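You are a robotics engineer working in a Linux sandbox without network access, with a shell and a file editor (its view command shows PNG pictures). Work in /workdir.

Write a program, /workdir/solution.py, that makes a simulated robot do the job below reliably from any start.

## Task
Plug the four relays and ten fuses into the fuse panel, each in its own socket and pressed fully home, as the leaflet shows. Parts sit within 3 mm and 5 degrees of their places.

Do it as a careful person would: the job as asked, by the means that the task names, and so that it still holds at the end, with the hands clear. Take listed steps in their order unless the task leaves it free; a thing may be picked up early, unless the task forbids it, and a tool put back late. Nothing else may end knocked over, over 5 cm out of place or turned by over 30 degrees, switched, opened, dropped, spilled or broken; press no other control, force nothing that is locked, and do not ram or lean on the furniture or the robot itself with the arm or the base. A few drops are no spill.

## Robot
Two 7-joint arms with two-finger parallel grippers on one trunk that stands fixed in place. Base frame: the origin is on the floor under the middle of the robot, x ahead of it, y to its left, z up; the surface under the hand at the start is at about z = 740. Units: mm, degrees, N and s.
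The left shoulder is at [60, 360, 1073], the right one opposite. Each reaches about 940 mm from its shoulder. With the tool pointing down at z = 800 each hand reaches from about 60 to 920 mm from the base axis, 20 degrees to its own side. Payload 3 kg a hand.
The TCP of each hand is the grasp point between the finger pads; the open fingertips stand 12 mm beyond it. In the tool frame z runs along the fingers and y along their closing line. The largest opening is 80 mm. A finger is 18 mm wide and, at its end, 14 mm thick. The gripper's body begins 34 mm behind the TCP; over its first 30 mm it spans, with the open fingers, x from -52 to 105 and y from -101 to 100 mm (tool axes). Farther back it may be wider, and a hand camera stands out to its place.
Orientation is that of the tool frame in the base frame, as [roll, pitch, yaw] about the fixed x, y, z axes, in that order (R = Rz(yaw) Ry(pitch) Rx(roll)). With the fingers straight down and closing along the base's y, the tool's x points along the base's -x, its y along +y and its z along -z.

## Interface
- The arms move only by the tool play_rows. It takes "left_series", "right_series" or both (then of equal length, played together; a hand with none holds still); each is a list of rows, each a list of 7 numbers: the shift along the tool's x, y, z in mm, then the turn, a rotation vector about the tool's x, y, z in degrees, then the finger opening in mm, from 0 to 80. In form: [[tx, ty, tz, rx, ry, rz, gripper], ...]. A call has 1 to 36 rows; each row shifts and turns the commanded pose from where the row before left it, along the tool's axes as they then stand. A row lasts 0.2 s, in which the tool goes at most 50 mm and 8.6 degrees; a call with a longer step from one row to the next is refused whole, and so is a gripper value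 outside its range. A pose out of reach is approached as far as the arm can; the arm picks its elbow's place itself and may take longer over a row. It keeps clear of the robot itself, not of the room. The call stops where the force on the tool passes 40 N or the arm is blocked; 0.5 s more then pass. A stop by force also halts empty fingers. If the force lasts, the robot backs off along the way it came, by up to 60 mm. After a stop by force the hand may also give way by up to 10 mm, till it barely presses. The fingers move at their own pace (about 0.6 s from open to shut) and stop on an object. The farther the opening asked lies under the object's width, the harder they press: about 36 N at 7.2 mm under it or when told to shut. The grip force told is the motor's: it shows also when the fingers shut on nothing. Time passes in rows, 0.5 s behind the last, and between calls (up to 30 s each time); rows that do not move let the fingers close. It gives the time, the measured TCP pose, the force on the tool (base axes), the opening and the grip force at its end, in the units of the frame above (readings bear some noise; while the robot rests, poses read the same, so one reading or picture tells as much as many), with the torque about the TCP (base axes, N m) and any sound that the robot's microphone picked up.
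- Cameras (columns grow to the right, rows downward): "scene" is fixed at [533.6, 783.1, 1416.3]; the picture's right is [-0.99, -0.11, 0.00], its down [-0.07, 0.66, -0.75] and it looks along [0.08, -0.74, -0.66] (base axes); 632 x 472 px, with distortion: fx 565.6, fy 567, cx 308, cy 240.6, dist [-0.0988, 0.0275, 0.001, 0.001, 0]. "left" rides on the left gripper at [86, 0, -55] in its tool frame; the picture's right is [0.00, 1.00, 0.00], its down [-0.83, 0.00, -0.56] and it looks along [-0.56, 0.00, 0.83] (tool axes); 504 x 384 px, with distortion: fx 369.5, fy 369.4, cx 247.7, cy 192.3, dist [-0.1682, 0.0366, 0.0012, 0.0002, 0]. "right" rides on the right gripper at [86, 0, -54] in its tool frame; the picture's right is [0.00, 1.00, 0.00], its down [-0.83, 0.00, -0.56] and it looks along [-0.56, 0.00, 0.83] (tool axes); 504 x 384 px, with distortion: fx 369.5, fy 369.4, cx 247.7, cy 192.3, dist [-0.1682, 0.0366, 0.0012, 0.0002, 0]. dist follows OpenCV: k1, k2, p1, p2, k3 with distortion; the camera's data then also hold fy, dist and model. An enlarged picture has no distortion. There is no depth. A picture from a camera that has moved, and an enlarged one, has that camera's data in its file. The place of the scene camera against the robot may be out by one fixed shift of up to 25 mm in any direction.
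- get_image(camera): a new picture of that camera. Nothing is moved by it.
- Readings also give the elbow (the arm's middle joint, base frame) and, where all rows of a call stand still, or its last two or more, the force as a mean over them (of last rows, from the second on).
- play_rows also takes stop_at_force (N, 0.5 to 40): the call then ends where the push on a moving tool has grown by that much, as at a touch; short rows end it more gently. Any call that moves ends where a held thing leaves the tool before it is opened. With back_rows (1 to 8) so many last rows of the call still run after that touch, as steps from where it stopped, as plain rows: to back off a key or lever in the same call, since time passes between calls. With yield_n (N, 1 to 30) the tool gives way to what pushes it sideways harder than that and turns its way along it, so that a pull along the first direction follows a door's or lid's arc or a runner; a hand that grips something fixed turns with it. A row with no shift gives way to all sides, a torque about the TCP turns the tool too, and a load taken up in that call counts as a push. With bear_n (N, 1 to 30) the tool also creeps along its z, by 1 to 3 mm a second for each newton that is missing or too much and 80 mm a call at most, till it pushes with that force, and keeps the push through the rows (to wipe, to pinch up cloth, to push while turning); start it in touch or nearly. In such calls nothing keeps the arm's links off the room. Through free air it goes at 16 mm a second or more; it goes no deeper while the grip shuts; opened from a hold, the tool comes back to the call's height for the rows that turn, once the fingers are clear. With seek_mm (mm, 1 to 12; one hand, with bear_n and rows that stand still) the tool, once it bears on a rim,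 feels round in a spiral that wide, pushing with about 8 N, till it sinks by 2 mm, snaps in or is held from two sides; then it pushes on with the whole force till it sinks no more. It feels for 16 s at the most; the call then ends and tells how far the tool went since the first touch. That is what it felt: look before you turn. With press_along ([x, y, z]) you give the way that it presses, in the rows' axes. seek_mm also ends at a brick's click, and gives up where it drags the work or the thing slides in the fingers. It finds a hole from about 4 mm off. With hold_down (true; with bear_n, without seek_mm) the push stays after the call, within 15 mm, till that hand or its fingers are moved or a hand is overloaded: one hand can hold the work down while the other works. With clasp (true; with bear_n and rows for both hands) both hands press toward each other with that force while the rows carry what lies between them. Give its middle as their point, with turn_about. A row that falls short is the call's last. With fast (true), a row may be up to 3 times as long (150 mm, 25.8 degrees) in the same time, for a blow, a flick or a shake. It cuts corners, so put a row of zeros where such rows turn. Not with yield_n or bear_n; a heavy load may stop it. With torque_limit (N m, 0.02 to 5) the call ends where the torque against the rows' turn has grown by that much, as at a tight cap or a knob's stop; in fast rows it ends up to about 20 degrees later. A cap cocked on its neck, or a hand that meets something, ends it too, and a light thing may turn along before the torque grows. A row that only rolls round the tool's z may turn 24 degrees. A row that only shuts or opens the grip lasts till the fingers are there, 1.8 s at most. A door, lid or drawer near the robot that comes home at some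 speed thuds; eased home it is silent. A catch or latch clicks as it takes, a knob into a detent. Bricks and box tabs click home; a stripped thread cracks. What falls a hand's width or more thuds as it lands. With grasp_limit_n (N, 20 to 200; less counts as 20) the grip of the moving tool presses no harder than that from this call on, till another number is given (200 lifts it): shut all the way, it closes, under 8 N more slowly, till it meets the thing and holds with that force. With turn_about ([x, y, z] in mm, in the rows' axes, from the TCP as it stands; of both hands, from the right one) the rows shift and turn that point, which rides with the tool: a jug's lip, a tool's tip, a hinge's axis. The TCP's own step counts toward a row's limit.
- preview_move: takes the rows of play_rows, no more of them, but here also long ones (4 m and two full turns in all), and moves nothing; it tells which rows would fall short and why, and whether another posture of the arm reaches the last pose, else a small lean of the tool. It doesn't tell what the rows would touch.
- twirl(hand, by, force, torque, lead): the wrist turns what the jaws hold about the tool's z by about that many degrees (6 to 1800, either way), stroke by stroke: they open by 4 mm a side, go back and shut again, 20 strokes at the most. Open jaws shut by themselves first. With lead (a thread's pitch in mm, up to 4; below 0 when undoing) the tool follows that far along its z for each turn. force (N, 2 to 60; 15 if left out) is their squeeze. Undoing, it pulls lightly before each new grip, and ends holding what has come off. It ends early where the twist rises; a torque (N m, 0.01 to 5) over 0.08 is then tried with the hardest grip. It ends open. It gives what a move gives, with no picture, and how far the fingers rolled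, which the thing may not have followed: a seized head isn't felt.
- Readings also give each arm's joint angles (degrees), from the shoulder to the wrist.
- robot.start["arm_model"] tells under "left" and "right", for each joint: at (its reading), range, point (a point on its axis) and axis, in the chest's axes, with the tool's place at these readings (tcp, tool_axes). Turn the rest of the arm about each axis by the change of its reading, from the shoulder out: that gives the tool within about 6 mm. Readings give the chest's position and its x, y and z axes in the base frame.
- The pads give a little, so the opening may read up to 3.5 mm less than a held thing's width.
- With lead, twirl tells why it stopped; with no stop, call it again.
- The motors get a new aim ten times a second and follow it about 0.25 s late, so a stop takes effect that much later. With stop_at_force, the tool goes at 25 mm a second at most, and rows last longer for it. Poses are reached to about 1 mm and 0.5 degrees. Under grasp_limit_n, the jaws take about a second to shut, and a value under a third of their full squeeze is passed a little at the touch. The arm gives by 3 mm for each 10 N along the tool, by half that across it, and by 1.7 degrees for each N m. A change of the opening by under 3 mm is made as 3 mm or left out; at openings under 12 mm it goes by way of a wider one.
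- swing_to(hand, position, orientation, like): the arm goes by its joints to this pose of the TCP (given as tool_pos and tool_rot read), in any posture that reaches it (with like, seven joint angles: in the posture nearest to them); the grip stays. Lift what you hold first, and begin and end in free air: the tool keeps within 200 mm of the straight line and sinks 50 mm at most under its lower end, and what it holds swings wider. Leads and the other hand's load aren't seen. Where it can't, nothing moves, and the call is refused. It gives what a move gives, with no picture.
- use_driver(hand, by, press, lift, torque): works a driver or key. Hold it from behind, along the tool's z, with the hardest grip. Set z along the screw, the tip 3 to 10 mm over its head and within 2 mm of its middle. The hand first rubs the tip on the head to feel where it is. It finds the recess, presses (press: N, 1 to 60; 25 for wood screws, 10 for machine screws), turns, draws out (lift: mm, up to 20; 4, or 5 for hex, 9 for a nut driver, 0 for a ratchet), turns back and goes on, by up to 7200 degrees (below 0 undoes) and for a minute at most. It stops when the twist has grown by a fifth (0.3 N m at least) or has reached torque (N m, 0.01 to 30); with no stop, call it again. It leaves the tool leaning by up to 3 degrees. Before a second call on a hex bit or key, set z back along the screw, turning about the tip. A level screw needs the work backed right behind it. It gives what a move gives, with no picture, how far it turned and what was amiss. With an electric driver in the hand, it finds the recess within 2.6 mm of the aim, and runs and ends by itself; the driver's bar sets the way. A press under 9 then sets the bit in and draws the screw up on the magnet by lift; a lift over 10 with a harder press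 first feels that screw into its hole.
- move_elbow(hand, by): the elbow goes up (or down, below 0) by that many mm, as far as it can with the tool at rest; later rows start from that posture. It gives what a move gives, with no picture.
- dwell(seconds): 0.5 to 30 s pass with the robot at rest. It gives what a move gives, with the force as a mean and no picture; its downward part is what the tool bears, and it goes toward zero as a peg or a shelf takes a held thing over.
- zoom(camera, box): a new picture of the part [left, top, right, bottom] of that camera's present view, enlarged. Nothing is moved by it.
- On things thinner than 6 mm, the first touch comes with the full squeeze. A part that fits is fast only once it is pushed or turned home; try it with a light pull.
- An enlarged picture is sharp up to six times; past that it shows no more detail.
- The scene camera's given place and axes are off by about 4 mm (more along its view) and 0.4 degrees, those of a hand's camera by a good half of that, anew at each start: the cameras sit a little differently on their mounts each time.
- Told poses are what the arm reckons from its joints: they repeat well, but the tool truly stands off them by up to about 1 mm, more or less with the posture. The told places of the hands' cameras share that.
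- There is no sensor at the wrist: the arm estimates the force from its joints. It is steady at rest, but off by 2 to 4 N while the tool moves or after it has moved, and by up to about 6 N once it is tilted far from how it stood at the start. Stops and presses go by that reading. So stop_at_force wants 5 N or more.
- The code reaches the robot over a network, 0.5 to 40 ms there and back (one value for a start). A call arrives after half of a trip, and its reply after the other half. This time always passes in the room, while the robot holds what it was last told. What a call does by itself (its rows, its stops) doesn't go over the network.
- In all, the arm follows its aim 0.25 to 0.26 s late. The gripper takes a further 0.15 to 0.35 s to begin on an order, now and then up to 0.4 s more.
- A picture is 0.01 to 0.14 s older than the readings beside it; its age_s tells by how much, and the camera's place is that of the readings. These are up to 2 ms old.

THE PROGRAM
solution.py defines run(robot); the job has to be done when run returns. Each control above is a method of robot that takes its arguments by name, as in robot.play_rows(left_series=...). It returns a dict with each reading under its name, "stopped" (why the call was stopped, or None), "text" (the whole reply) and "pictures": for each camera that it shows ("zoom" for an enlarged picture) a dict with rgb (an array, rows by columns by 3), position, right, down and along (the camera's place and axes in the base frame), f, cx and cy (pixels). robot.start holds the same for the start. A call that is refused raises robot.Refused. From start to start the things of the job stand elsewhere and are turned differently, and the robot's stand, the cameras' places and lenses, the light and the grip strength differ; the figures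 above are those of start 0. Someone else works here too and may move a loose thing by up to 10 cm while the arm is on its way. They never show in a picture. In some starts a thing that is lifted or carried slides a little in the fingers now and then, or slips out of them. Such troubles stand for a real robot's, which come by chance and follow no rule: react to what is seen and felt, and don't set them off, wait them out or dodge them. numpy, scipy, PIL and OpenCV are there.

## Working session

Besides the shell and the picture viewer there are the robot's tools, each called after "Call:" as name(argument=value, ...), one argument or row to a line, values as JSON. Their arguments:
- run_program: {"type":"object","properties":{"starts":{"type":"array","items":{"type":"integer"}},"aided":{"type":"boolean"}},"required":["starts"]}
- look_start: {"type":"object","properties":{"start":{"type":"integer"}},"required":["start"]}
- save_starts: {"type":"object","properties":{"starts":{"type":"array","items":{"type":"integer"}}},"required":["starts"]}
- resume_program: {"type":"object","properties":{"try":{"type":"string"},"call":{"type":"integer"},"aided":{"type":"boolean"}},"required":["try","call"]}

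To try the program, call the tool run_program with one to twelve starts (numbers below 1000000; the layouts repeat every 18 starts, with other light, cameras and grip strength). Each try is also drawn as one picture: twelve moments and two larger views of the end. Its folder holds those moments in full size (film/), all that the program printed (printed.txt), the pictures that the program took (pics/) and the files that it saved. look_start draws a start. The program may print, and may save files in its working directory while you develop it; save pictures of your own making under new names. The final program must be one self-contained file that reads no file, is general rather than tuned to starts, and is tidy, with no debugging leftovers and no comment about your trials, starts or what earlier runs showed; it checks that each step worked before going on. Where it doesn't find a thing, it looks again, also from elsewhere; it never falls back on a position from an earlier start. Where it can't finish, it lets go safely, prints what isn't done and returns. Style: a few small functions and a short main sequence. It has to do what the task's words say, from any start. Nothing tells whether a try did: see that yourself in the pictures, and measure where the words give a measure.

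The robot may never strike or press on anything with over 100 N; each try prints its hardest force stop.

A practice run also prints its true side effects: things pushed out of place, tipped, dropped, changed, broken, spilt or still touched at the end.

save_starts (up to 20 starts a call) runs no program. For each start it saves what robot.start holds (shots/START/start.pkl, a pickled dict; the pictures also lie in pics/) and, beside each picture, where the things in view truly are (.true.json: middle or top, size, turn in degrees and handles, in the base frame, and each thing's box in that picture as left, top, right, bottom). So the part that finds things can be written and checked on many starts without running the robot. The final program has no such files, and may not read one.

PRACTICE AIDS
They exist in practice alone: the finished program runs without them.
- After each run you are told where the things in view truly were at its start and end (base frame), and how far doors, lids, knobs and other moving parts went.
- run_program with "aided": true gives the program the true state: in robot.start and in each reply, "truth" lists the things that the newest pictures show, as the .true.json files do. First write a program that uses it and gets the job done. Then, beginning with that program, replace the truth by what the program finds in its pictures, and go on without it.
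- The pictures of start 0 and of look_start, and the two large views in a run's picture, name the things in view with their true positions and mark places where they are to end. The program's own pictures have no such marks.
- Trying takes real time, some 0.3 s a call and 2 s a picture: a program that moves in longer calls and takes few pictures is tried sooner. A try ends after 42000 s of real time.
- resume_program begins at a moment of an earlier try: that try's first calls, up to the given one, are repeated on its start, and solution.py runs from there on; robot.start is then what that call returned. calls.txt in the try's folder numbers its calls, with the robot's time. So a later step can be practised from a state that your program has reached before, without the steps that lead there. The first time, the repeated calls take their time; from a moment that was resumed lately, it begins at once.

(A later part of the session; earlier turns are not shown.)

View /workdir/tmp/v.png

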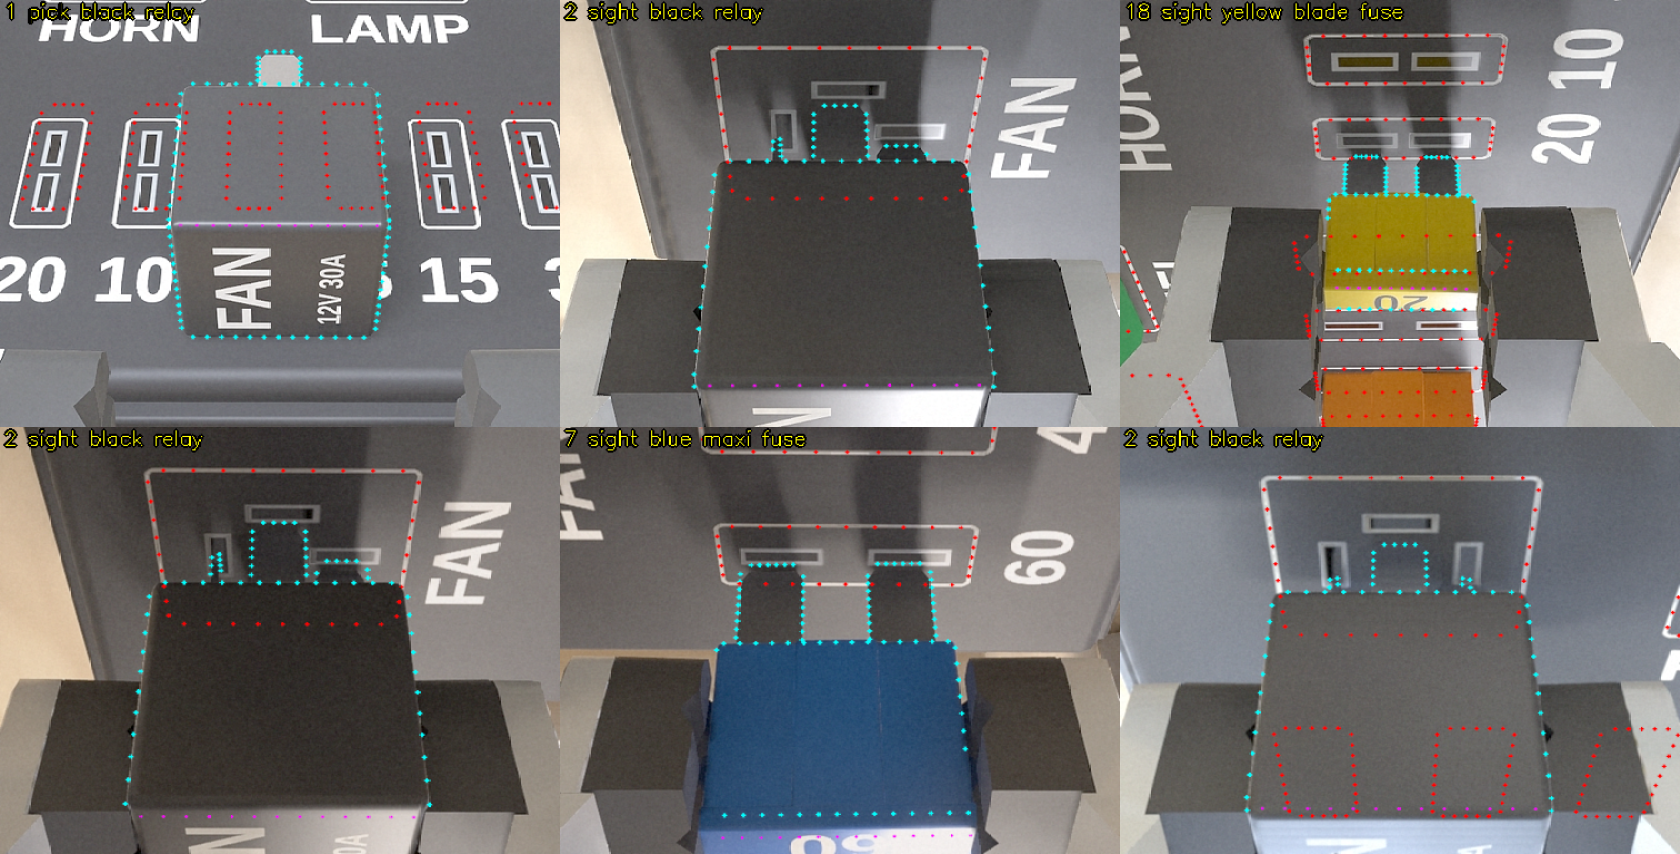

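```bash
cd /workdir; ls; wc -l src/*.py; cat build.sh; ls tmp | head -80
```

```text
build.sh
dev.py
lib0.py
mont.py
pics
runs
shots
solution.py
src
start0
tmp
  137 src/a_geo.py
  112 src/b_things.py
  253 src/c_see.py
   91 src/d_locate.py
  185 src/f_arm.py
  130 src/g_plan.py
  160 src/h_job.py
   63 src/x_aided.py
   60 src/x_collect.py
 1191 total
#!/bin/sh
cd /workdir; cat src/[a-w]_*.py src/x_$1.py > solution.py; python -m pyflakes solution.py 2>/dev/null || python -c "import ast;ast.parse(open('solution.py').read())"
ba.py
ba8.pkl
core.py
data.py
ik.py
loc2.pkl
m_left0.png
m_left1.png
m_right0.png
m_right1.png
m_scene0.png
m_scene1.png
mont.py
notes.py
o2.py
o3.py
ortho.py
poses.pkl
s0.png
s1.png
s10.png
s11.png
s12.png
s13.png
s14.png
s15.png
s16.png
s17.png
s18.png
s19.png
s2.png
s3.png
s4.png
s5.png
s6.png
s7.png
s8.png
s9.png
t1.py
t10.py
t11.py
t12.py
t13.py
t14.py
t2.py
t3.py
t4.py
t5.py
t6.py
t7.py
t8.py
t9.py
truths.pkl
v.png
v2.png
```

```bash
cd /workdir; cat src/a_geo.py src/b_things.py
```

```text
import copy
import itertools
from collections import namedtuple

import cv2
import numpy as np
from numpy.linalg import inv, norm
from scipy.ndimage import gaussian_filter1d
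from scipy.optimize import least_squares
from scipy.spatial.transform import Rotation


class Trouble(Exception):
    """A step did not work; the caller recovers and tries again."""


# ---------------------------------------------------------------- poses and boxes

UP = np.array([0.0, 0.0, 1.0])


def shift(x=0.0, y=0.0, z=0.0):
    pose = np.eye(4)
    pose[:3, 3] = x, y, z
    return pose


def turn(x=0.0, y=0.0, z=0.0):
    """A pose from a rotation vector in degrees."""
    pose = np.eye(4)
    pose[:3, :3] = Rotation.from_rotvec([x, y, z], degrees=True).as_matrix()
    return pose


def twist(six):
    return shift(*six[:3]) @ turn(*six[3:6])


def untwist(pose):
    return np.r_[pose[:3, 3], Rotation.from_matrix(pose[:3, :3]).as_rotvec(degrees=True)]


def apply(pose, points):
    return np.asarray(points, float) @ pose[:3, :3].T + pose[:3, 3]


def unit(vectors):
    return vectors / (norm(vectors, axis=-1, keepdims=True) + 1e-9)


def hand_pose(position, yaw, lean):
    """Fingers down and camera toward the robot, then leant (camera up) and turned."""
    return shift(*position) @ turn(z=yaw) @ turn(y=lean + 180)


Box = namedtuple("Box", "pose half")


def box(x, y, z):
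    """A box from its three (low, high) ranges."""
    low, high = np.array([x, y, z], float).T
    return Box(shift(*(low + high) / 2), (high - low) / 2)


def placed(pose, boxes):
    return [Box(pose @ b.pose, b.half) for b in boxes]


def gap(points, boxes):
    """The signed distance of each point from the nearest box."""
    least = np.full(points.shape[:-1], 1e3)
    for b in boxes:
        out = np.abs((points - b.pose[:3, 3]) @ b.pose[:3, :3]) - b.half
        least = np.minimum(least, norm(np.maximum(out, 0), axis=-1) + np.minimum(out.max(-1), 0))
    return least


def hidden(points, eye, boxes):
    """Which points have a box between them and the eye."""
    found = np.zeros(points.shape[:-1], bool)
    for b in boxes:
        start = (points - b.pose[:3, 3]) @ b.pose[:3, :3]
        way = (eye - points) @ b.pose[:3, :3] + 1e-9
        one, two = (-b.half - start) / way, (b.half - start) / way
        enter, leave = np.minimum(one, two).max(-1), np.maximum(one, two).min(-1)
        found |= (enter < leave) & (leave > 0) & (enter < 1)
    return found


class Chain:
    """The kinematics of one arm, for many postures at once."""

    def __init__(self, start, hand):
        model, chest = start["arm_model"][hand], np.array(start["chest position"])
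        self.at, self.axes = np.array(model["at"]), unit(np.array(model["axis"]))
        self.low, self.high = np.array(model["range"]).T
        self.points = np.array(model["point"]) + chest
        self.tool = shift(*(np.array(model["tcp"]) + chest))
        self.tool[:3, :3] = Rotation.from_matrix(np.array(model["tool_axes"]).T).as_matrix()
        self.crosses = np.cross(np.eye(3), self.axes[:, None])

    def forward(self, joints):
        """The joints' points and axes, and the tool's pose."""
        angles = np.radians(joints - self.at)[..., None, None]
        turns = np.eye(3) + np.sin(angles) * self.crosses + (1 - np.cos(angles)) * (self.crosses @ self.crosses)
        steps = np.tile(np.eye(4), (len(joints), 7, 1, 1))
        steps[..., :3, :3] = turns
        steps[..., :3, 3] = self.points - (turns @ self.points[..., None])[..., 0]
        for k in range(1, 7):
            steps[:, k] = steps[:, k - 1] @ steps[:, k]
        points = (steps[..., :3, :3] @ self.points[..., None])[..., 0] + steps[..., :3, 3]
        return points, (steps[..., :3, :3] @ self.axes[..., None])[..., 0], steps[:, 6] @ self.tool

    def strain(self, joints):
        """Per joint: a cost that rises near its limits, and the slope of that cost."""
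        room = np.stack([joints - self.low, self.high - joints])
        near = np.exp(-room / 12)
        off = (joints - [0, 0, 0, 100, 0, 70, 0]) / [150, 120, 90, 200, 120, 400, 600]
        slope = (near[1] - near[0]) / 3 + 2 * off / [150, 120, 90, 200, 120, 400, 600]
        return 4 * near.sum(0) + off ** 2, slope

    def solve(self, goals, seeds, rounds=45):
        """Postures that put the tool at the goals, and their cost (inf where there is none)."""
        joints = np.array(seeds, float)
        for left in range(rounds, -1, -1):
            points, axes, tools = self.forward(joints)
            askew = Rotation.from_matrix(goals[:, :3, :3] @ tools[:, :3, :3].transpose(0, 2, 1)).as_rotvec()
            error = np.hstack([(goals[:, :3, 3] - tools[:, :3, 3]) / 300, askew])
            if left == 0:
                break
            rates = np.concatenate([np.cross(axes, tools[:, None, :3, 3] - points) / 300, axes], 2)
            back = rates @ inv(rates.transpose(0, 2, 1) @ rates + 1e-3 * np.eye(6))
            ease = -np.clip(10 * self.strain(joints)[1], -0.3, 0.3) * (left > 6)
            step = ease + (back @ (error - (ease[:, None] @ rates)[:, 0])[..., None])[..., 0]
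            step /= np.maximum(1, np.abs(step).max(1, keepdims=True) / 0.5)
            joints = np.clip(joints + np.degrees(step), self.low + 3, self.high - 3)
        return joints, np.where(norm(error, axis=1) < 2e-3, self.strain(joints)[0].sum(1), np.inf)


# ---------------------------------------------------------------- the things of the job
# Panel frame: origin in the middle of its top, x toward the relay row, z up.
# Part frame: origin under the body, x across the pins, z from the pins to the head,
# so that a part which is home has the pose of its socket.

PANEL_HEIGHT = 50.0
PANEL_EDGE = -60.0
HOUSING = [box((-60, 60), (-115, 115), (-44, 0)), box((-63.5, 63.5), (-118.5, 118.5), (-44, -3))]
PLATE = [box((-80, 80), (-145, 145), (-50, -44))]
BOLTS = [box((x - 7, x + 7), (y - 7, y + 7), (-44, -38.5)) for x in (-68, 68) for y in (-134, 134)]
TABLE = [box((-385, 440), (-690, 2000), (-250, -50))]
WALLS = [box((-2000, 2000), (-1000, -735), (-800, 2000)), box((435, 1000), (-2000, 2000), (-800, 2000))]
CABLE_LINE = np.array([(60, 0, -26), (97, -1, -28), (113, -9, -32), (125, -28, -36), (130, -92, -40)], float)
LEAFLET = [Box(shift(69, 0, 131) @ turn(y=26.8), np.array([4.0, 210, 150])), box((0, 193), (-210, 210), (0, 4))]
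HOLDERS = {"fuse holder": [box((-60, 60), (-80, 80), (0, 18))], "relay holder": [box((-60, 60), (-60, 60), (0, 18))]}


def tube(line, radius):
    pieces = []
    for a, b in zip(line, line[1:]):
        pose = shift(*(a + b) / 2)
        across = unit(np.cross(UP, b - a))
        pose[:3, :3] = np.c_[unit(b - a), across, np.cross(unit(b - a), across)]
        pieces.append(Box(pose, np.array([norm(b - a) / 2 + 1, radius, radius])))
    return pieces


CABLE = tube(CABLE_LINE, 9.5)


def edge_samples(b, rounding, spacing, trim):
    """Rows of: a point of a box's edge, the normals of its two faces, and its rounding."""
    rows, half = [], b.half - rounding
    for along, one, two in ((0, 1, 2), (1, 2, 0), (2, 0, 1)):
        reach = b.half[along] - trim
        steps = np.linspace(-reach, reach, int(2 * reach / spacing) + 2) if reach > 0.3 else []
        for s1, s2, step in itertools.product((-1, 1), (-1, 1), steps):
            n1, n2 = s1 * np.eye(3)[one], s2 * np.eye(3)[two]
            rows.append(np.r_[b.pose[:3, 3] + (n1 + n2) * half + step * np.eye(3)[along], n1, n2, rounding])
    return np.array(rows)


class Shape:
    """A kind of part: the boxes of its body and pins, and sample points along their edges."""

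    def __init__(self, body, pins, rounding, spacing, turns):
        self.body, self.pins, self.turns = body, pins, turns
        self.boxes = body + pins
        self.width, self.thickness = 2 * np.max([b.half for b in body], 0)[:2]
        self.height, self.pin = body[-1].pose[2, 3] + body[-1].half[2], 2 * pins[0].half[2]
        self.middle = np.array([0, 0, self.height / 2])
        self.radius = norm([self.width, self.thickness, self.height + self.pin]) / 2
        plastic = np.vstack([edge_samples(b, rounding, spacing, rounding + 0.5) for b in body])
        metal = np.vstack([edge_samples(b, 0, spacing * 0.6, 1.3) for b in pins])
        metal = metal[metal[:, 2] < -0.5]
        self.edges, self.rim = np.vstack([plastic, metal]), 2 * (self.width + self.height) / spacing
        self.flips = [(180, 0, 0)] + ([] if len(turns) > 1 else [(0, 0, 90), (0, 0, 180), (0, 0, 270)])
        self.metal = np.arange(len(self.edges)) >= len(plastic)


def pin(x, y, wide, thick, long):
    return box((x - wide / 2, x + wide / 2), (y - thick / 2, y + thick / 2), (-long, 0))


def fuse(width, thickness, height, pitch, blade, spacing):
    w, t, neck = width / 2, thickness / 2, height - 2.3
    body = [box((0.4 - w, w - 0.4), (0.27 - t, t - 0.27), (0, neck)), box((-w, w), (-t, t), (neck, height))]
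    return Shape(body, [pin(x, 0, *blade) for x in (-pitch / 2, pitch / 2)], 0.3, spacing, (0, 180))


RELAY = Shape([box((-13.95, 13.95), (-13.95, 13.95), (0, 24.9))],
              [pin(8, 0, 0.8, 6.4, 11), pin(-8, 0, 6.4, 0.8, 11), pin(0, 8.4, 6.4, 0.8, 11), pin(0, -8.4, 6.4, 0.8, 11)],
              1.15, 2.2, (0,))
MAXI = fuse(28.9, 8.7, 21.45, 16.5, (8.1, 0.8, 12.5), 2.0)
BLADE = fuse(18.9, 5.3, 12.4, 9.3, (5.3, 0.65, 6.8), 1.3)

Part = namedtuple("Part", "name colour shape socket")


def row(kind, shape, colours, x, y, pitch):
    return [Part(f"{colour} {kind}", colour, shape, shift(x, y - k * pitch)) for k, colour in enumerate(colours.split())]


# The leaflet's steps 2, 3 and 4, each from left to right.
STEPS = [row("relay", RELAY, "black green grey yellow", 34, 78, 52),
         row("maxi fuse", MAXI, "blue orange green red", -24, 92, 26),
         row("blade fuse", BLADE, "yellow red green brown blue purple", -24, -18, 16.5)]
PARTS = sum(STEPS, [])


def socket_frames():
    """Points along the white frames printed round the sockets, and the lines' directions."""
    points, ways = [], []
    for part, side in itertools.product(PARTS, (-1, 1)):
        x, y = part.shape.width / 2 + 1.8, part.shape.thickness / 2 + 1.8
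        along_x = [(t, side * y, 0) for t in np.linspace(2 - x, x - 2, 9)]
        along_y = [(side * x, t, 0) for t in np.linspace(2 - y, y - 2, int(y / 2) + 2)]
        points += list(apply(part.socket, along_x + along_y))
        ways += [(1, 0, 0)] * len(along_x) + [(0, 1, 0)] * len(along_y)
    return np.array(points), np.array(ways, float)


PRINT, PRINT_WAYS = socket_frames()


def finger_boxes(opening):
    """The fingers as the hand's camera sees them, in the tool frame."""
    w = opening / 2
    return [box((-x, x), sorted((s * (w + a), s * (w + b))), z) for s in (-1, 1)
            for x, a, b, z in ((9.5, -0.5, 15, (-7, 12.5)), (11.5, 6, 29, (-40, -6)))]
```

```bash
cd /workdir; cat src/c_see.py src/d_locate.py
```

```text
# ---------------------------------------------------------------- pictures and model fitting

# Colours as log(red / green) and log(green / blue); greys as log brightness against the table's wood.
HUES = {"wood": (0.12, 0.19), "green": (-0.78, 0.62), "yellow": (0.15, 1.25), "blue": (-0.65, -0.54),
        "orange": (0.59, 1.05), "red": (1.2, 0.14), "brown": (0.43, 0.42), "purple": (0.46, -0.69)}
GREYS = {"black": (-3, -0.15), "grey": (-0.65, 0.45), "metal": (-0.55, 3), "white": (-0.3, 3)}


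class View:
    """An undistorted picture of a hand's camera, with the poses of camera and tool."""

    def __init__(self, picture, arm):
        self.rgb, self.f = picture["rgb"], picture["f"]
        self.centre = np.array([picture["cx"], picture["cy"]]) - 0.5
        self.told = camera_pose(picture)
        self.pose = self.told @ arm.mount
        self.tool = self.told @ inv(arm.lens)
        self.fingers = placed(self.tool, finger_boxes(arm.width))
        self.tone = np.log(cv2.GaussianBlur(self.rgb.astype(np.float32), (0, 0), 0.8) + 25)
        logs = np.log(cv2.GaussianBlur(self.rgb.astype(np.float32), (0, 0), 0.7) + 12)
        self.chroma, self.light, self.cast = -np.diff(logs, axis=2), logs.mean(2), arm.cast

    @property
    def eye(self):
        return self.pose[:3, 3]

    def nudged(self, pixels):
        other = copy.copy(self)
        other.centre = self.centre + pixels
        return other

    def project(self, points):
        local = (points - self.eye) @ self.pose[:3, :3]
        return self.centre + self.f * local[..., :2] / np.maximum(local[..., 2:], 1)

    def on_level(self, pixels, z):
        """Where the pixels' rays meet a level plane."""
        rays = ((pixels - self.centre) / self.f) @ self.pose[:3, :2].T + self.pose[:3, 2]
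        return self.eye + rays * ((z - self.eye[2]) / np.minimum(rays[..., 2:], -1e-3))

    def scale(self, point):
        """Pixels for a millimetre at that point."""
        return self.f / max((point - self.eye) @ self.pose[:3, 2], 1)

    def inside(self, pixels, margin=3):
        return ((pixels > margin) & (pixels < np.array(self.rgb.shape[1::-1]) - 1 - margin)).all(-1)

    def sees(self, points, blockers):
        return self.inside(self.project(points)) & ~hidden(points, self.eye, blockers + self.fingers)

    def normals(self, points, ways):
        along = unit(self.project(points + 0.1 * ways) - self.project(points))
        return along[:, ::-1] * [-1, 1]


def likeness(view, colour):
    """For each pixel, from 0 to 1, how much it looks like that colour."""
    chroma = view.chroma - view.cast.astype(np.float32)
    if colour in HUES:
        hue = np.float32(HUES[colour])
        depth = np.clip(chroma @ hue / (hue @ hue), *((0.9, 1.1) if colour == "wood" else (0.75, 1.6)))[..., None]
        return np.exp(-(norm(chroma - depth * hue, axis=2) / (0.07 + 0.16 * norm(hue) * depth[..., 0])) ** 4)
    wood = likeness(view, "wood") > 0.5
    light = view.light - (np.median(view.light[wood]) if wood.mean() > 0.05 else 5.2)
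    plain = np.clip(2.2 - 13 * (chroma @ unit(np.float32(HUES["wood"]))), 0, 1) * (norm(chroma, axis=2) < 0.3)
    low, high = GREYS[colour]
    return plain * np.clip(np.minimum(light - low, high - light) / 0.2 + 0.5, 0, 1)


def camera_pose(picture):
    pose = shift(*picture["position"])
    pose[:3, :3] = Rotation.from_matrix(np.c_[picture["right"], picture["down"], picture["along"]]).as_matrix()
    return pose


def sample(image, pixels):
    pixels = np.ascontiguousarray(pixels, np.float32)
    return cv2.remap(image, pixels, None, cv2.INTER_LINEAR, borderMode=cv2.BORDER_REPLICATE)


Match = namedtuple("Match", "view points normals pixels weights")


def match_lines(view, points, normals, reach, ridge):
    """Search across model lines for the picture's bright lines (ridge) or edges."""
    pixels, count = view.project(points), int(max(reach, 2) * 2) + 5
    steps = np.arange(-count, count + 1) * 0.5
    profile = sample(view.tone, pixels[:, None] + steps[:, None] * normals[:, None])
    if ridge:
        line = gaussian_filter1d(profile.mean(2), max(1.0, 0.5 * view.scale(points.mean(0))), axis=1)
        strength = line - np.percentile(line, 20, axis=1, keepdims=True)
    else:
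        profile = np.exp(profile)
        strength = 4 * norm(gaussian_filter1d(profile / profile.mean(1, keepdims=True), 1.0, axis=1, order=1), axis=2)
    peaks = (strength[:, 1:-1] >= strength[:, :-2]) & (strength[:, 1:-1] > strength[:, 2:])
    appeal = peaks * np.sqrt(np.abs(strength[:, 1:-1])) * np.exp(-0.7 * (steps[1:-1] / max(reach, 2)) ** 2)
    rows, best = np.arange(len(points)), appeal.argmax(1) + 1
    before, top, after = (strength[rows, best + k] for k in (-1, 0, 1))
    found = steps[best] + np.clip(0.25 * (after - before) / (2 * top - before - after + 1e-6), -0.25, 0.25)
    weights = np.clip((top - 0.04) / 0.12, 0, 1) * peaks.any(1)
    return Match(view, points, normals, pixels + found[:, None] * normals, weights)


def misses(match):
    """How many pixels each matched model point lies off its line in the picture."""
    return ((match.pixels - match.view.project(match.points)) * match.normals).sum(1)


def best_step(matches, pivot, slack, gone, tolerance):
    """The twist about the pivot, and each view's nudge, that fit the matches best; slack bounds gone plus step."""
    rows, errors, weights = [], [], []
    for k, m in enumerate(matches):
        if m:
            pull = np.stack([((m.view.project(m.points + 0.01 * e) - m.view.project(m.points)) * m.normals).sum(1)
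                             for e in np.eye(3)], 1) / 0.01
            nudge = np.kron(np.eye(len(matches))[k], m.normals * m.view.scale(pivot))
            grain = max(tolerance * m.view.scale(pivot), 0.4)
            rows.append(np.hstack([pull, np.radians(np.cross(m.points - pivot, pull)), nudge]) / grain)
            errors.append(misses(m) / grain)
            weights.append(m.weights)
    rows, errors, weights = np.vstack(rows), np.concatenate(errors), np.concatenate(weights)
    step, stiffness = np.zeros(len(slack)), 1 / np.square(slack)
    for _ in range(5):
        weighted = rows.T * weights / (1 + (errors - rows @ step) ** 2)
        step = np.linalg.solve(weighted @ rows + np.diag(stiffness), weighted @ errors - stiffness * gone)
    return step


def fit(matcher, views, guess, pivot, reaches, slack):
    """Draw a pose to the views' lines over ever shorter reaches (mm). Several views may disagree a little."""
    slack = np.r_[slack, np.full(2 * len(views), 0.7 if len(views) > 1 else 1e-3)]
    pose, gone = guess, np.zeros(len(slack))
    for reach in reaches + reaches[-1:]:
        here = apply(pose, pivot)
        matches = [matcher(view.nudged(by * view.scale(here)), pose, reach) for view, by in zip(views, gone[6:].reshape(-1, 2))]
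        if not any(matches):
            break
        step = best_step(matches, here, slack, gone, reach / 4)
        pose, gone = shift(*here) @ twist(step) @ shift(*-here) @ pose, gone + step
    return pose, [m for m in matches if m]


def agreement(matches, tolerance):
    """The share of the visible model points that have a line of the picture within so many mm."""
    hits = [m.weights * (np.abs(misses(m)) < max(1, tolerance * m.view.scale(m.points.mean(0)))) for m in matches]
    return np.concatenate(hits).mean() if hits else 0.0


def outline(shape, pose, view, blockers):
    """A part's visible edge points, their normals in the picture, and which are on its contour."""
    points = apply(pose, shape.edges[:, :3])
    one, two = shape.edges[:, 3:6] @ pose[:3, :3].T, shape.edges[:, 6:9] @ pose[:3, :3].T
    rays, ways = view.eye - points, np.cross(one, two)
    faces = ((one * rays).sum(1) > 0).astype(int) + ((two * rays).sum(1) > 0)
    out = unit(np.cross(ways, rays))
    out *= np.sign((out * (one + two)).sum(1))[:, None]
    points = points + shape.edges[:, 9:] * np.where(faces[:, None] == 1, out, unit(one + two))
    keep = (faces == 1) | (faces == 2) & ~shape.metal
    keep[keep] = view.sees(points[keep], blockers)
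    keep[keep] = ~hidden((points + (0.15 + shape.edges[:, 9:] / 2) * unit(one + two))[keep], view.eye, placed(pose, shape.boxes))
    normals = view.normals(points[keep], ways[keep])
    normals *= np.sign(((view.project(points + out) - view.project(points))[keep] * normals).sum(1) + 1e-9)[:, None]
    return points[keep], normals, (faces == 1)[keep], shape.metal[keep]


def fit_part(shape, views, guess, blockers, slack, reaches=(3, 3, 2, 2, 1.5, 1, 0.7, 0.5), pivot=None):
    """A part's pose by its contour, and the share of the contour that the views confirm."""
    def matcher(view, pose, reach):
        points, normals, contour, _ = outline(shape, pose, view, blockers)
        if contour.sum() >= 6:
            return match_lines(view, points[contour], normals[contour], reach * view.scale(pose[:3, 3]), False)

    pose, matches = fit(matcher, views, guess, shape.middle if pivot is None else pivot, reaches, slack)
    return pose, agreement(matches, 0.4)


def fit_panel(view, guess, blockers, slack=(3, 3, 3, 0.3, 0.3, 1), reaches=(2, 2, 1.5, 1, 0.8)):
    """The panel's pose by its print, and how many of the print's points the view confirms."""
    def matcher(view, pose, reach):
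        points = apply(pose, PRINT)
        seen = view.sees(points + 0.5 * UP, blockers)
        if seen.sum() >= 12:
            normals = view.normals(points[seen], PRINT_WAYS[seen] @ pose[:3, :3].T)
            return match_lines(view, points[seen], normals, reach * view.scale(points[seen].mean(0)), True)

    pose, matches = fit(matcher, [view], guess, apply(inv(guess), view.on_level(view.centre, guess[2, 3])), reaches, slack)
    return pose, agreement(matches, 0.5), sum(len(m.points) for m in matches)


def level_grid(centre, reach, step):
    """A square of points on the centre's level, indexed by x and y."""
    steps = np.arange(-reach, reach + step / 2, step)
    return centre + np.stack(np.meshgrid(steps, steps, [0.0], indexing="ij"), -1)[:, :, 0]


def best_places(image, grid, pattern, yaws, count):
    """The poses at which a pattern fits best on an image of the grid, with their scores."""
    size, places = len(pattern), []
    image = np.pad(image.astype(np.float32), size // 2)
    for yaw in yaws:
        turned = cv2.warpAffine(pattern.astype(np.float32), cv2.getRotationMatrix2D((size // 2,) * 2, yaw, 1), (size, size))
        score = cv2.matchTemplate(image, turned, cv2.TM_CCORR) / pattern[pattern > 0].sum()
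        peaks = np.argwhere((score == cv2.dilate(score, np.ones((7, 7)))) & (score >= 0.6 * score.max()))
        places += [(score[i, j], shift(*grid[i, j]) @ turn(z=yaw)) for i, j in peaks[:200]]
    return sorted(places, key=lambda place: -place[0])[:count]


def find_panel(view, z):
    """The panel's pose by its print, and how well that fits."""
    grid = level_grid(view.on_level(view.centre, z), 260, 1)
    grey = cv2.GaussianBlur(view.tone.mean(2), (0, 0), 0.3 * view.scale(grid[260, 260]))
    flat = sample(grey, view.project(grid))
    lines = np.minimum(cv2.morphologyEx(flat, cv2.MORPH_TOPHAT, np.ones((4, 4))), 0.15) * view.inside(view.project(grid))
    pattern = np.zeros((241, 241))
    pattern[tuple(np.round(PRINT[:, :2] + 120).astype(int).T)] = 1
    pattern = cv2.GaussianBlur(pattern, (0, 0), 1.3) - cv2.GaussianBlur(pattern, (0, 0), 3)
    tries = []
    for _, guess in best_places(lines, grid, pattern, np.arange(-30, 31, 2.0), 8):
        pose, share, count = fit_panel(view, guess, [], (9, 9, 9, 0.3, 0.3, 5), (3, 3, 2, 2, 1.5, 1))
        tries.append((pose, share * min(1, count / (0.7 * len(PRINT)))))
    return max(tries, key=lambda found: found[1])


def find_fingers(view, opening):
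    """Where the camera sees the point between its own fingers, by the seams of their dark tips (camera frame)."""
    seam = np.array([(8.55, opening / 2 + 9.55, z) for z in np.linspace(-3, 6, 10)]
                    + [(x, opening / 2 + 7.7, -6.1) for x in np.linspace(-5.5, 5.5, 10)])
    seam, best = np.vstack([seam, seam * [1, -1, 1]]), np.zeros(3)
    for step in (1.0, 0.4, 0.1):
        offsets = best + step * np.array(list(itertools.product(range(-8, 9), repeat=3)))
        contrast = sum(np.sign(out) * sample(view.tone.mean(2), view.project(apply(
            view.tool, seam + offsets[:, None] + out * np.sign(seam * [0, 1, 0])))) for out in (-1, -0.4, 0.4, 1))
        best = offsets[contrast.sum(1).argmax()]
    return apply(inv(view.pose) @ view.tool, best)


def calibrate(views, panel, fingers, lens):
    """The camera's true seat on its mount and the panel's pose, from the fingers and a panel of known height."""
    fits = [(view, *find_panel(view, panel[2, 3])) for view in views]
    seen = [(view.told, inv(view.pose) @ pose) for view, pose, quality in fits if quality > 0.6]
    if len(seen) < 2:
        raise Trouble("the panel's print is not clear")

    def residuals(guess):
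        mount, pose = twist(guess[:6]), panel @ twist(guess[6:])
        errors = [untwist(inv(pose) @ told @ mount @ local) / [0.7, 0.7, 0.7, 0.2, 0.2, 0.15] for told, local in seen]
        return np.concatenate(errors + [apply(lens @ mount, fingers) / 0.2,
                                        guess / [3, 3, 4, 0.25, 0.25, 0.25, 20, 20, 0.2, 0.02, 0.02, 5]])

    best = least_squares(residuals, np.zeros(12), loss="soft_l1").x
    return twist(best[:6]), panel @ twist(best[6:])

# ---------------------------------------------------------------- a part's pose from close pictures

class Clues:
    """Small maps of a view: edge strength in eight directions, then likeness to the part's colour and to metal."""

    PAD = 40

    def __init__(self, view, part, near, blockers, fineness):
        self.view, self.shape, self.blockers = view, part.shape, blockers
        self.zoom = min(1.0, fineness / view.scale(near))
        down, right = np.gradient(self.shrunk(view.tone), axis=(0, 1))
        total = np.sqrt((down ** 2 + right ** 2).sum(2)) + 1e-6
        maps = []
        for angle in np.arange(8) * np.pi / 8:
            across = norm(right * np.cos(angle) + down * np.sin(angle), axis=2)
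            maps.append(cv2.GaussianBlur(np.tanh(across / 0.06) * (across / total) ** 6, (0, 0), 0.6))
        maps += [self.shrunk(likeness(view, colour)) for colour in (part.colour, "metal")]
        self.maps = np.pad(np.float32(maps), [(0, 0), (self.PAD,) * 2, (self.PAD,) * 2])

    def shrunk(self, image):
        return cv2.resize(image, None, fx=self.zoom, fy=self.zoom, interpolation=cv2.INTER_AREA)

    def scores(self, pose, offsets):
        """How well the maps bear out the part at this pose, moved by each of the offsets."""
        points, normals, contour, metal = outline(self.shape, pose, self.view, self.blockers)
        middle = apply(pose, self.shape.middle)
        pixels, outward = self.view.project(points), normals * self.view.scale(middle)
        rim, pins = contour & ~metal, contour & metal
        ways = np.round(np.arctan2(normals[:, 1], normals[:, 0]) / (np.pi / 8)).astype(int) % 8
        probes = [(rim, 0, ways, 1.0), (pins, 0, ways, 0.7), (~contour, 0, ways, 0.3), (rim, -1.2, 8, 0.6), (rim, 1.2, 8, -0.5),
                  (pins, -0.4, 9, 0.3), (pins, 1.0, 9, -0.3)]
        spots = np.vstack([(pixels + out * outward)[which] for which, out, _, _ in probes])
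        layers = np.concatenate([np.broadcast_to(layer, len(pixels))[which] for which, _, layer, _ in probes])
        weights = np.concatenate([np.full(which.sum(), weight, np.float32) for which, _, _, weight in probes])
        moves = np.round((self.view.project(middle + offsets) - self.view.project(middle)) * self.zoom).astype(int)
        moves, back = np.unique(np.clip(moves, 9 - self.PAD, self.PAD - 9) @ [1, self.maps.shape[2]], return_inverse=True)
        x, y = (np.round((spots + 0.5) * self.zoom - 0.5).astype(int) + self.PAD).T
        cells = np.ravel_multi_index((layers, y, x), self.maps.shape, mode="clip")
        found = weights @ self.maps.take(cells[:, None] + moves, mode="clip") - 0.4 * weights[layers < 8].sum()
        return found[back] / self.shape.rim


def lying(shape):
    """The poses in which a part rests on the level z = 0 with its middle over the origin."""
    sides = [turn(y=90) @ turn(z=roll) for roll in (90, 0, 270, 180)[:4 // len(shape.turns)]]
    turned = [rest @ shift(*-shape.middle) for rest in sides + [turn(x=180), np.eye(4)]]
    return [shift(z=-lowest(shape, rest)) @ rest for rest in turned]


def lowest(shape, pose):
    return min((b.pose[2, 3] - np.abs(b.pose[2, :3]) @ b.half) for b in placed(pose, shape.boxes))


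def locate(part, views, foot, blockers):
    """The pose of a part that lies about the point foot, and how well the views bear it out."""
    shape = part.shape
    coarse = [Clues(view, part, foot, blockers, 1.2) for view in views]
    offsets = np.array(list(itertools.product(range(-10, 11), range(-10, 11), (0, 3, 6))))
    guesses = []
    for rest, yaw in itertools.product(lying(shape), range(0, 360, 9)):
        pose = shift(*foot) @ turn(z=yaw) @ rest
        scores = sum(clues.scores(pose, offsets) for clues in coarse) - 0.002 * offsets[:, 2]
        guesses.append((scores.max(), shift(*offsets[scores.argmax()]) @ pose))
    guesses.sort(key=lambda guess: -guess[0])
    fine = [Clues(view, part, foot, blockers, 2.5) for view in views]
    play = level_grid(np.zeros(3), 1.2, 0.4).reshape(-1, 3)

    def refined(guess, tilt):
        pose, share = fit_part(shape, views, guess, blockers, (3, 3, 1.5, tilt, tilt, 6))
        leaning = np.abs(pose[2, :3]).max() < 0.999
        return np.mean([clues.scores(pose, play).max() for clues in fine]) - 0.06 * leaning, share, pose

    best = max((refined(guess, tilt) for _, guess in guesses[:6] for tilt in (0.02, 5)), key=lambda found: found[0])
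    about = shift(*shape.middle)
    flipped = [refined(best[2] @ about @ turn(*flip) @ inv(about), tilt) for flip in [(0, 0, 0)] + shape.flips for tilt in (0.02, 5)]
    score, share, pose = max([best] + flipped, key=lambda found: found[0])
    return pose, score, share


def relocate(part, view, pose, blockers, reach, turns):
    """A part's pose by one view, on the level of an expected pose and within reach of it or of its turned twins."""
    middle = apply(pose, part.shape.middle)
    clues = Clues(view, part, middle, blockers, 25 / reach)
    offsets = level_grid(np.zeros(3), reach, reach / 25).reshape(-1, 3)
    guesses = []
    for rotation in turns:
        guess = shift(*middle) @ turn(*rotation) @ shift(*-middle) @ pose
        scores = clues.scores(guess, offsets) - 0.004 * norm(offsets, axis=1) - 0.002 * norm(rotation)
        guesses.append((scores.max(), shift(*offsets[scores.argmax()]) @ guess))
    return max(guesses, key=lambda guess: guess[0])[::-1]
```

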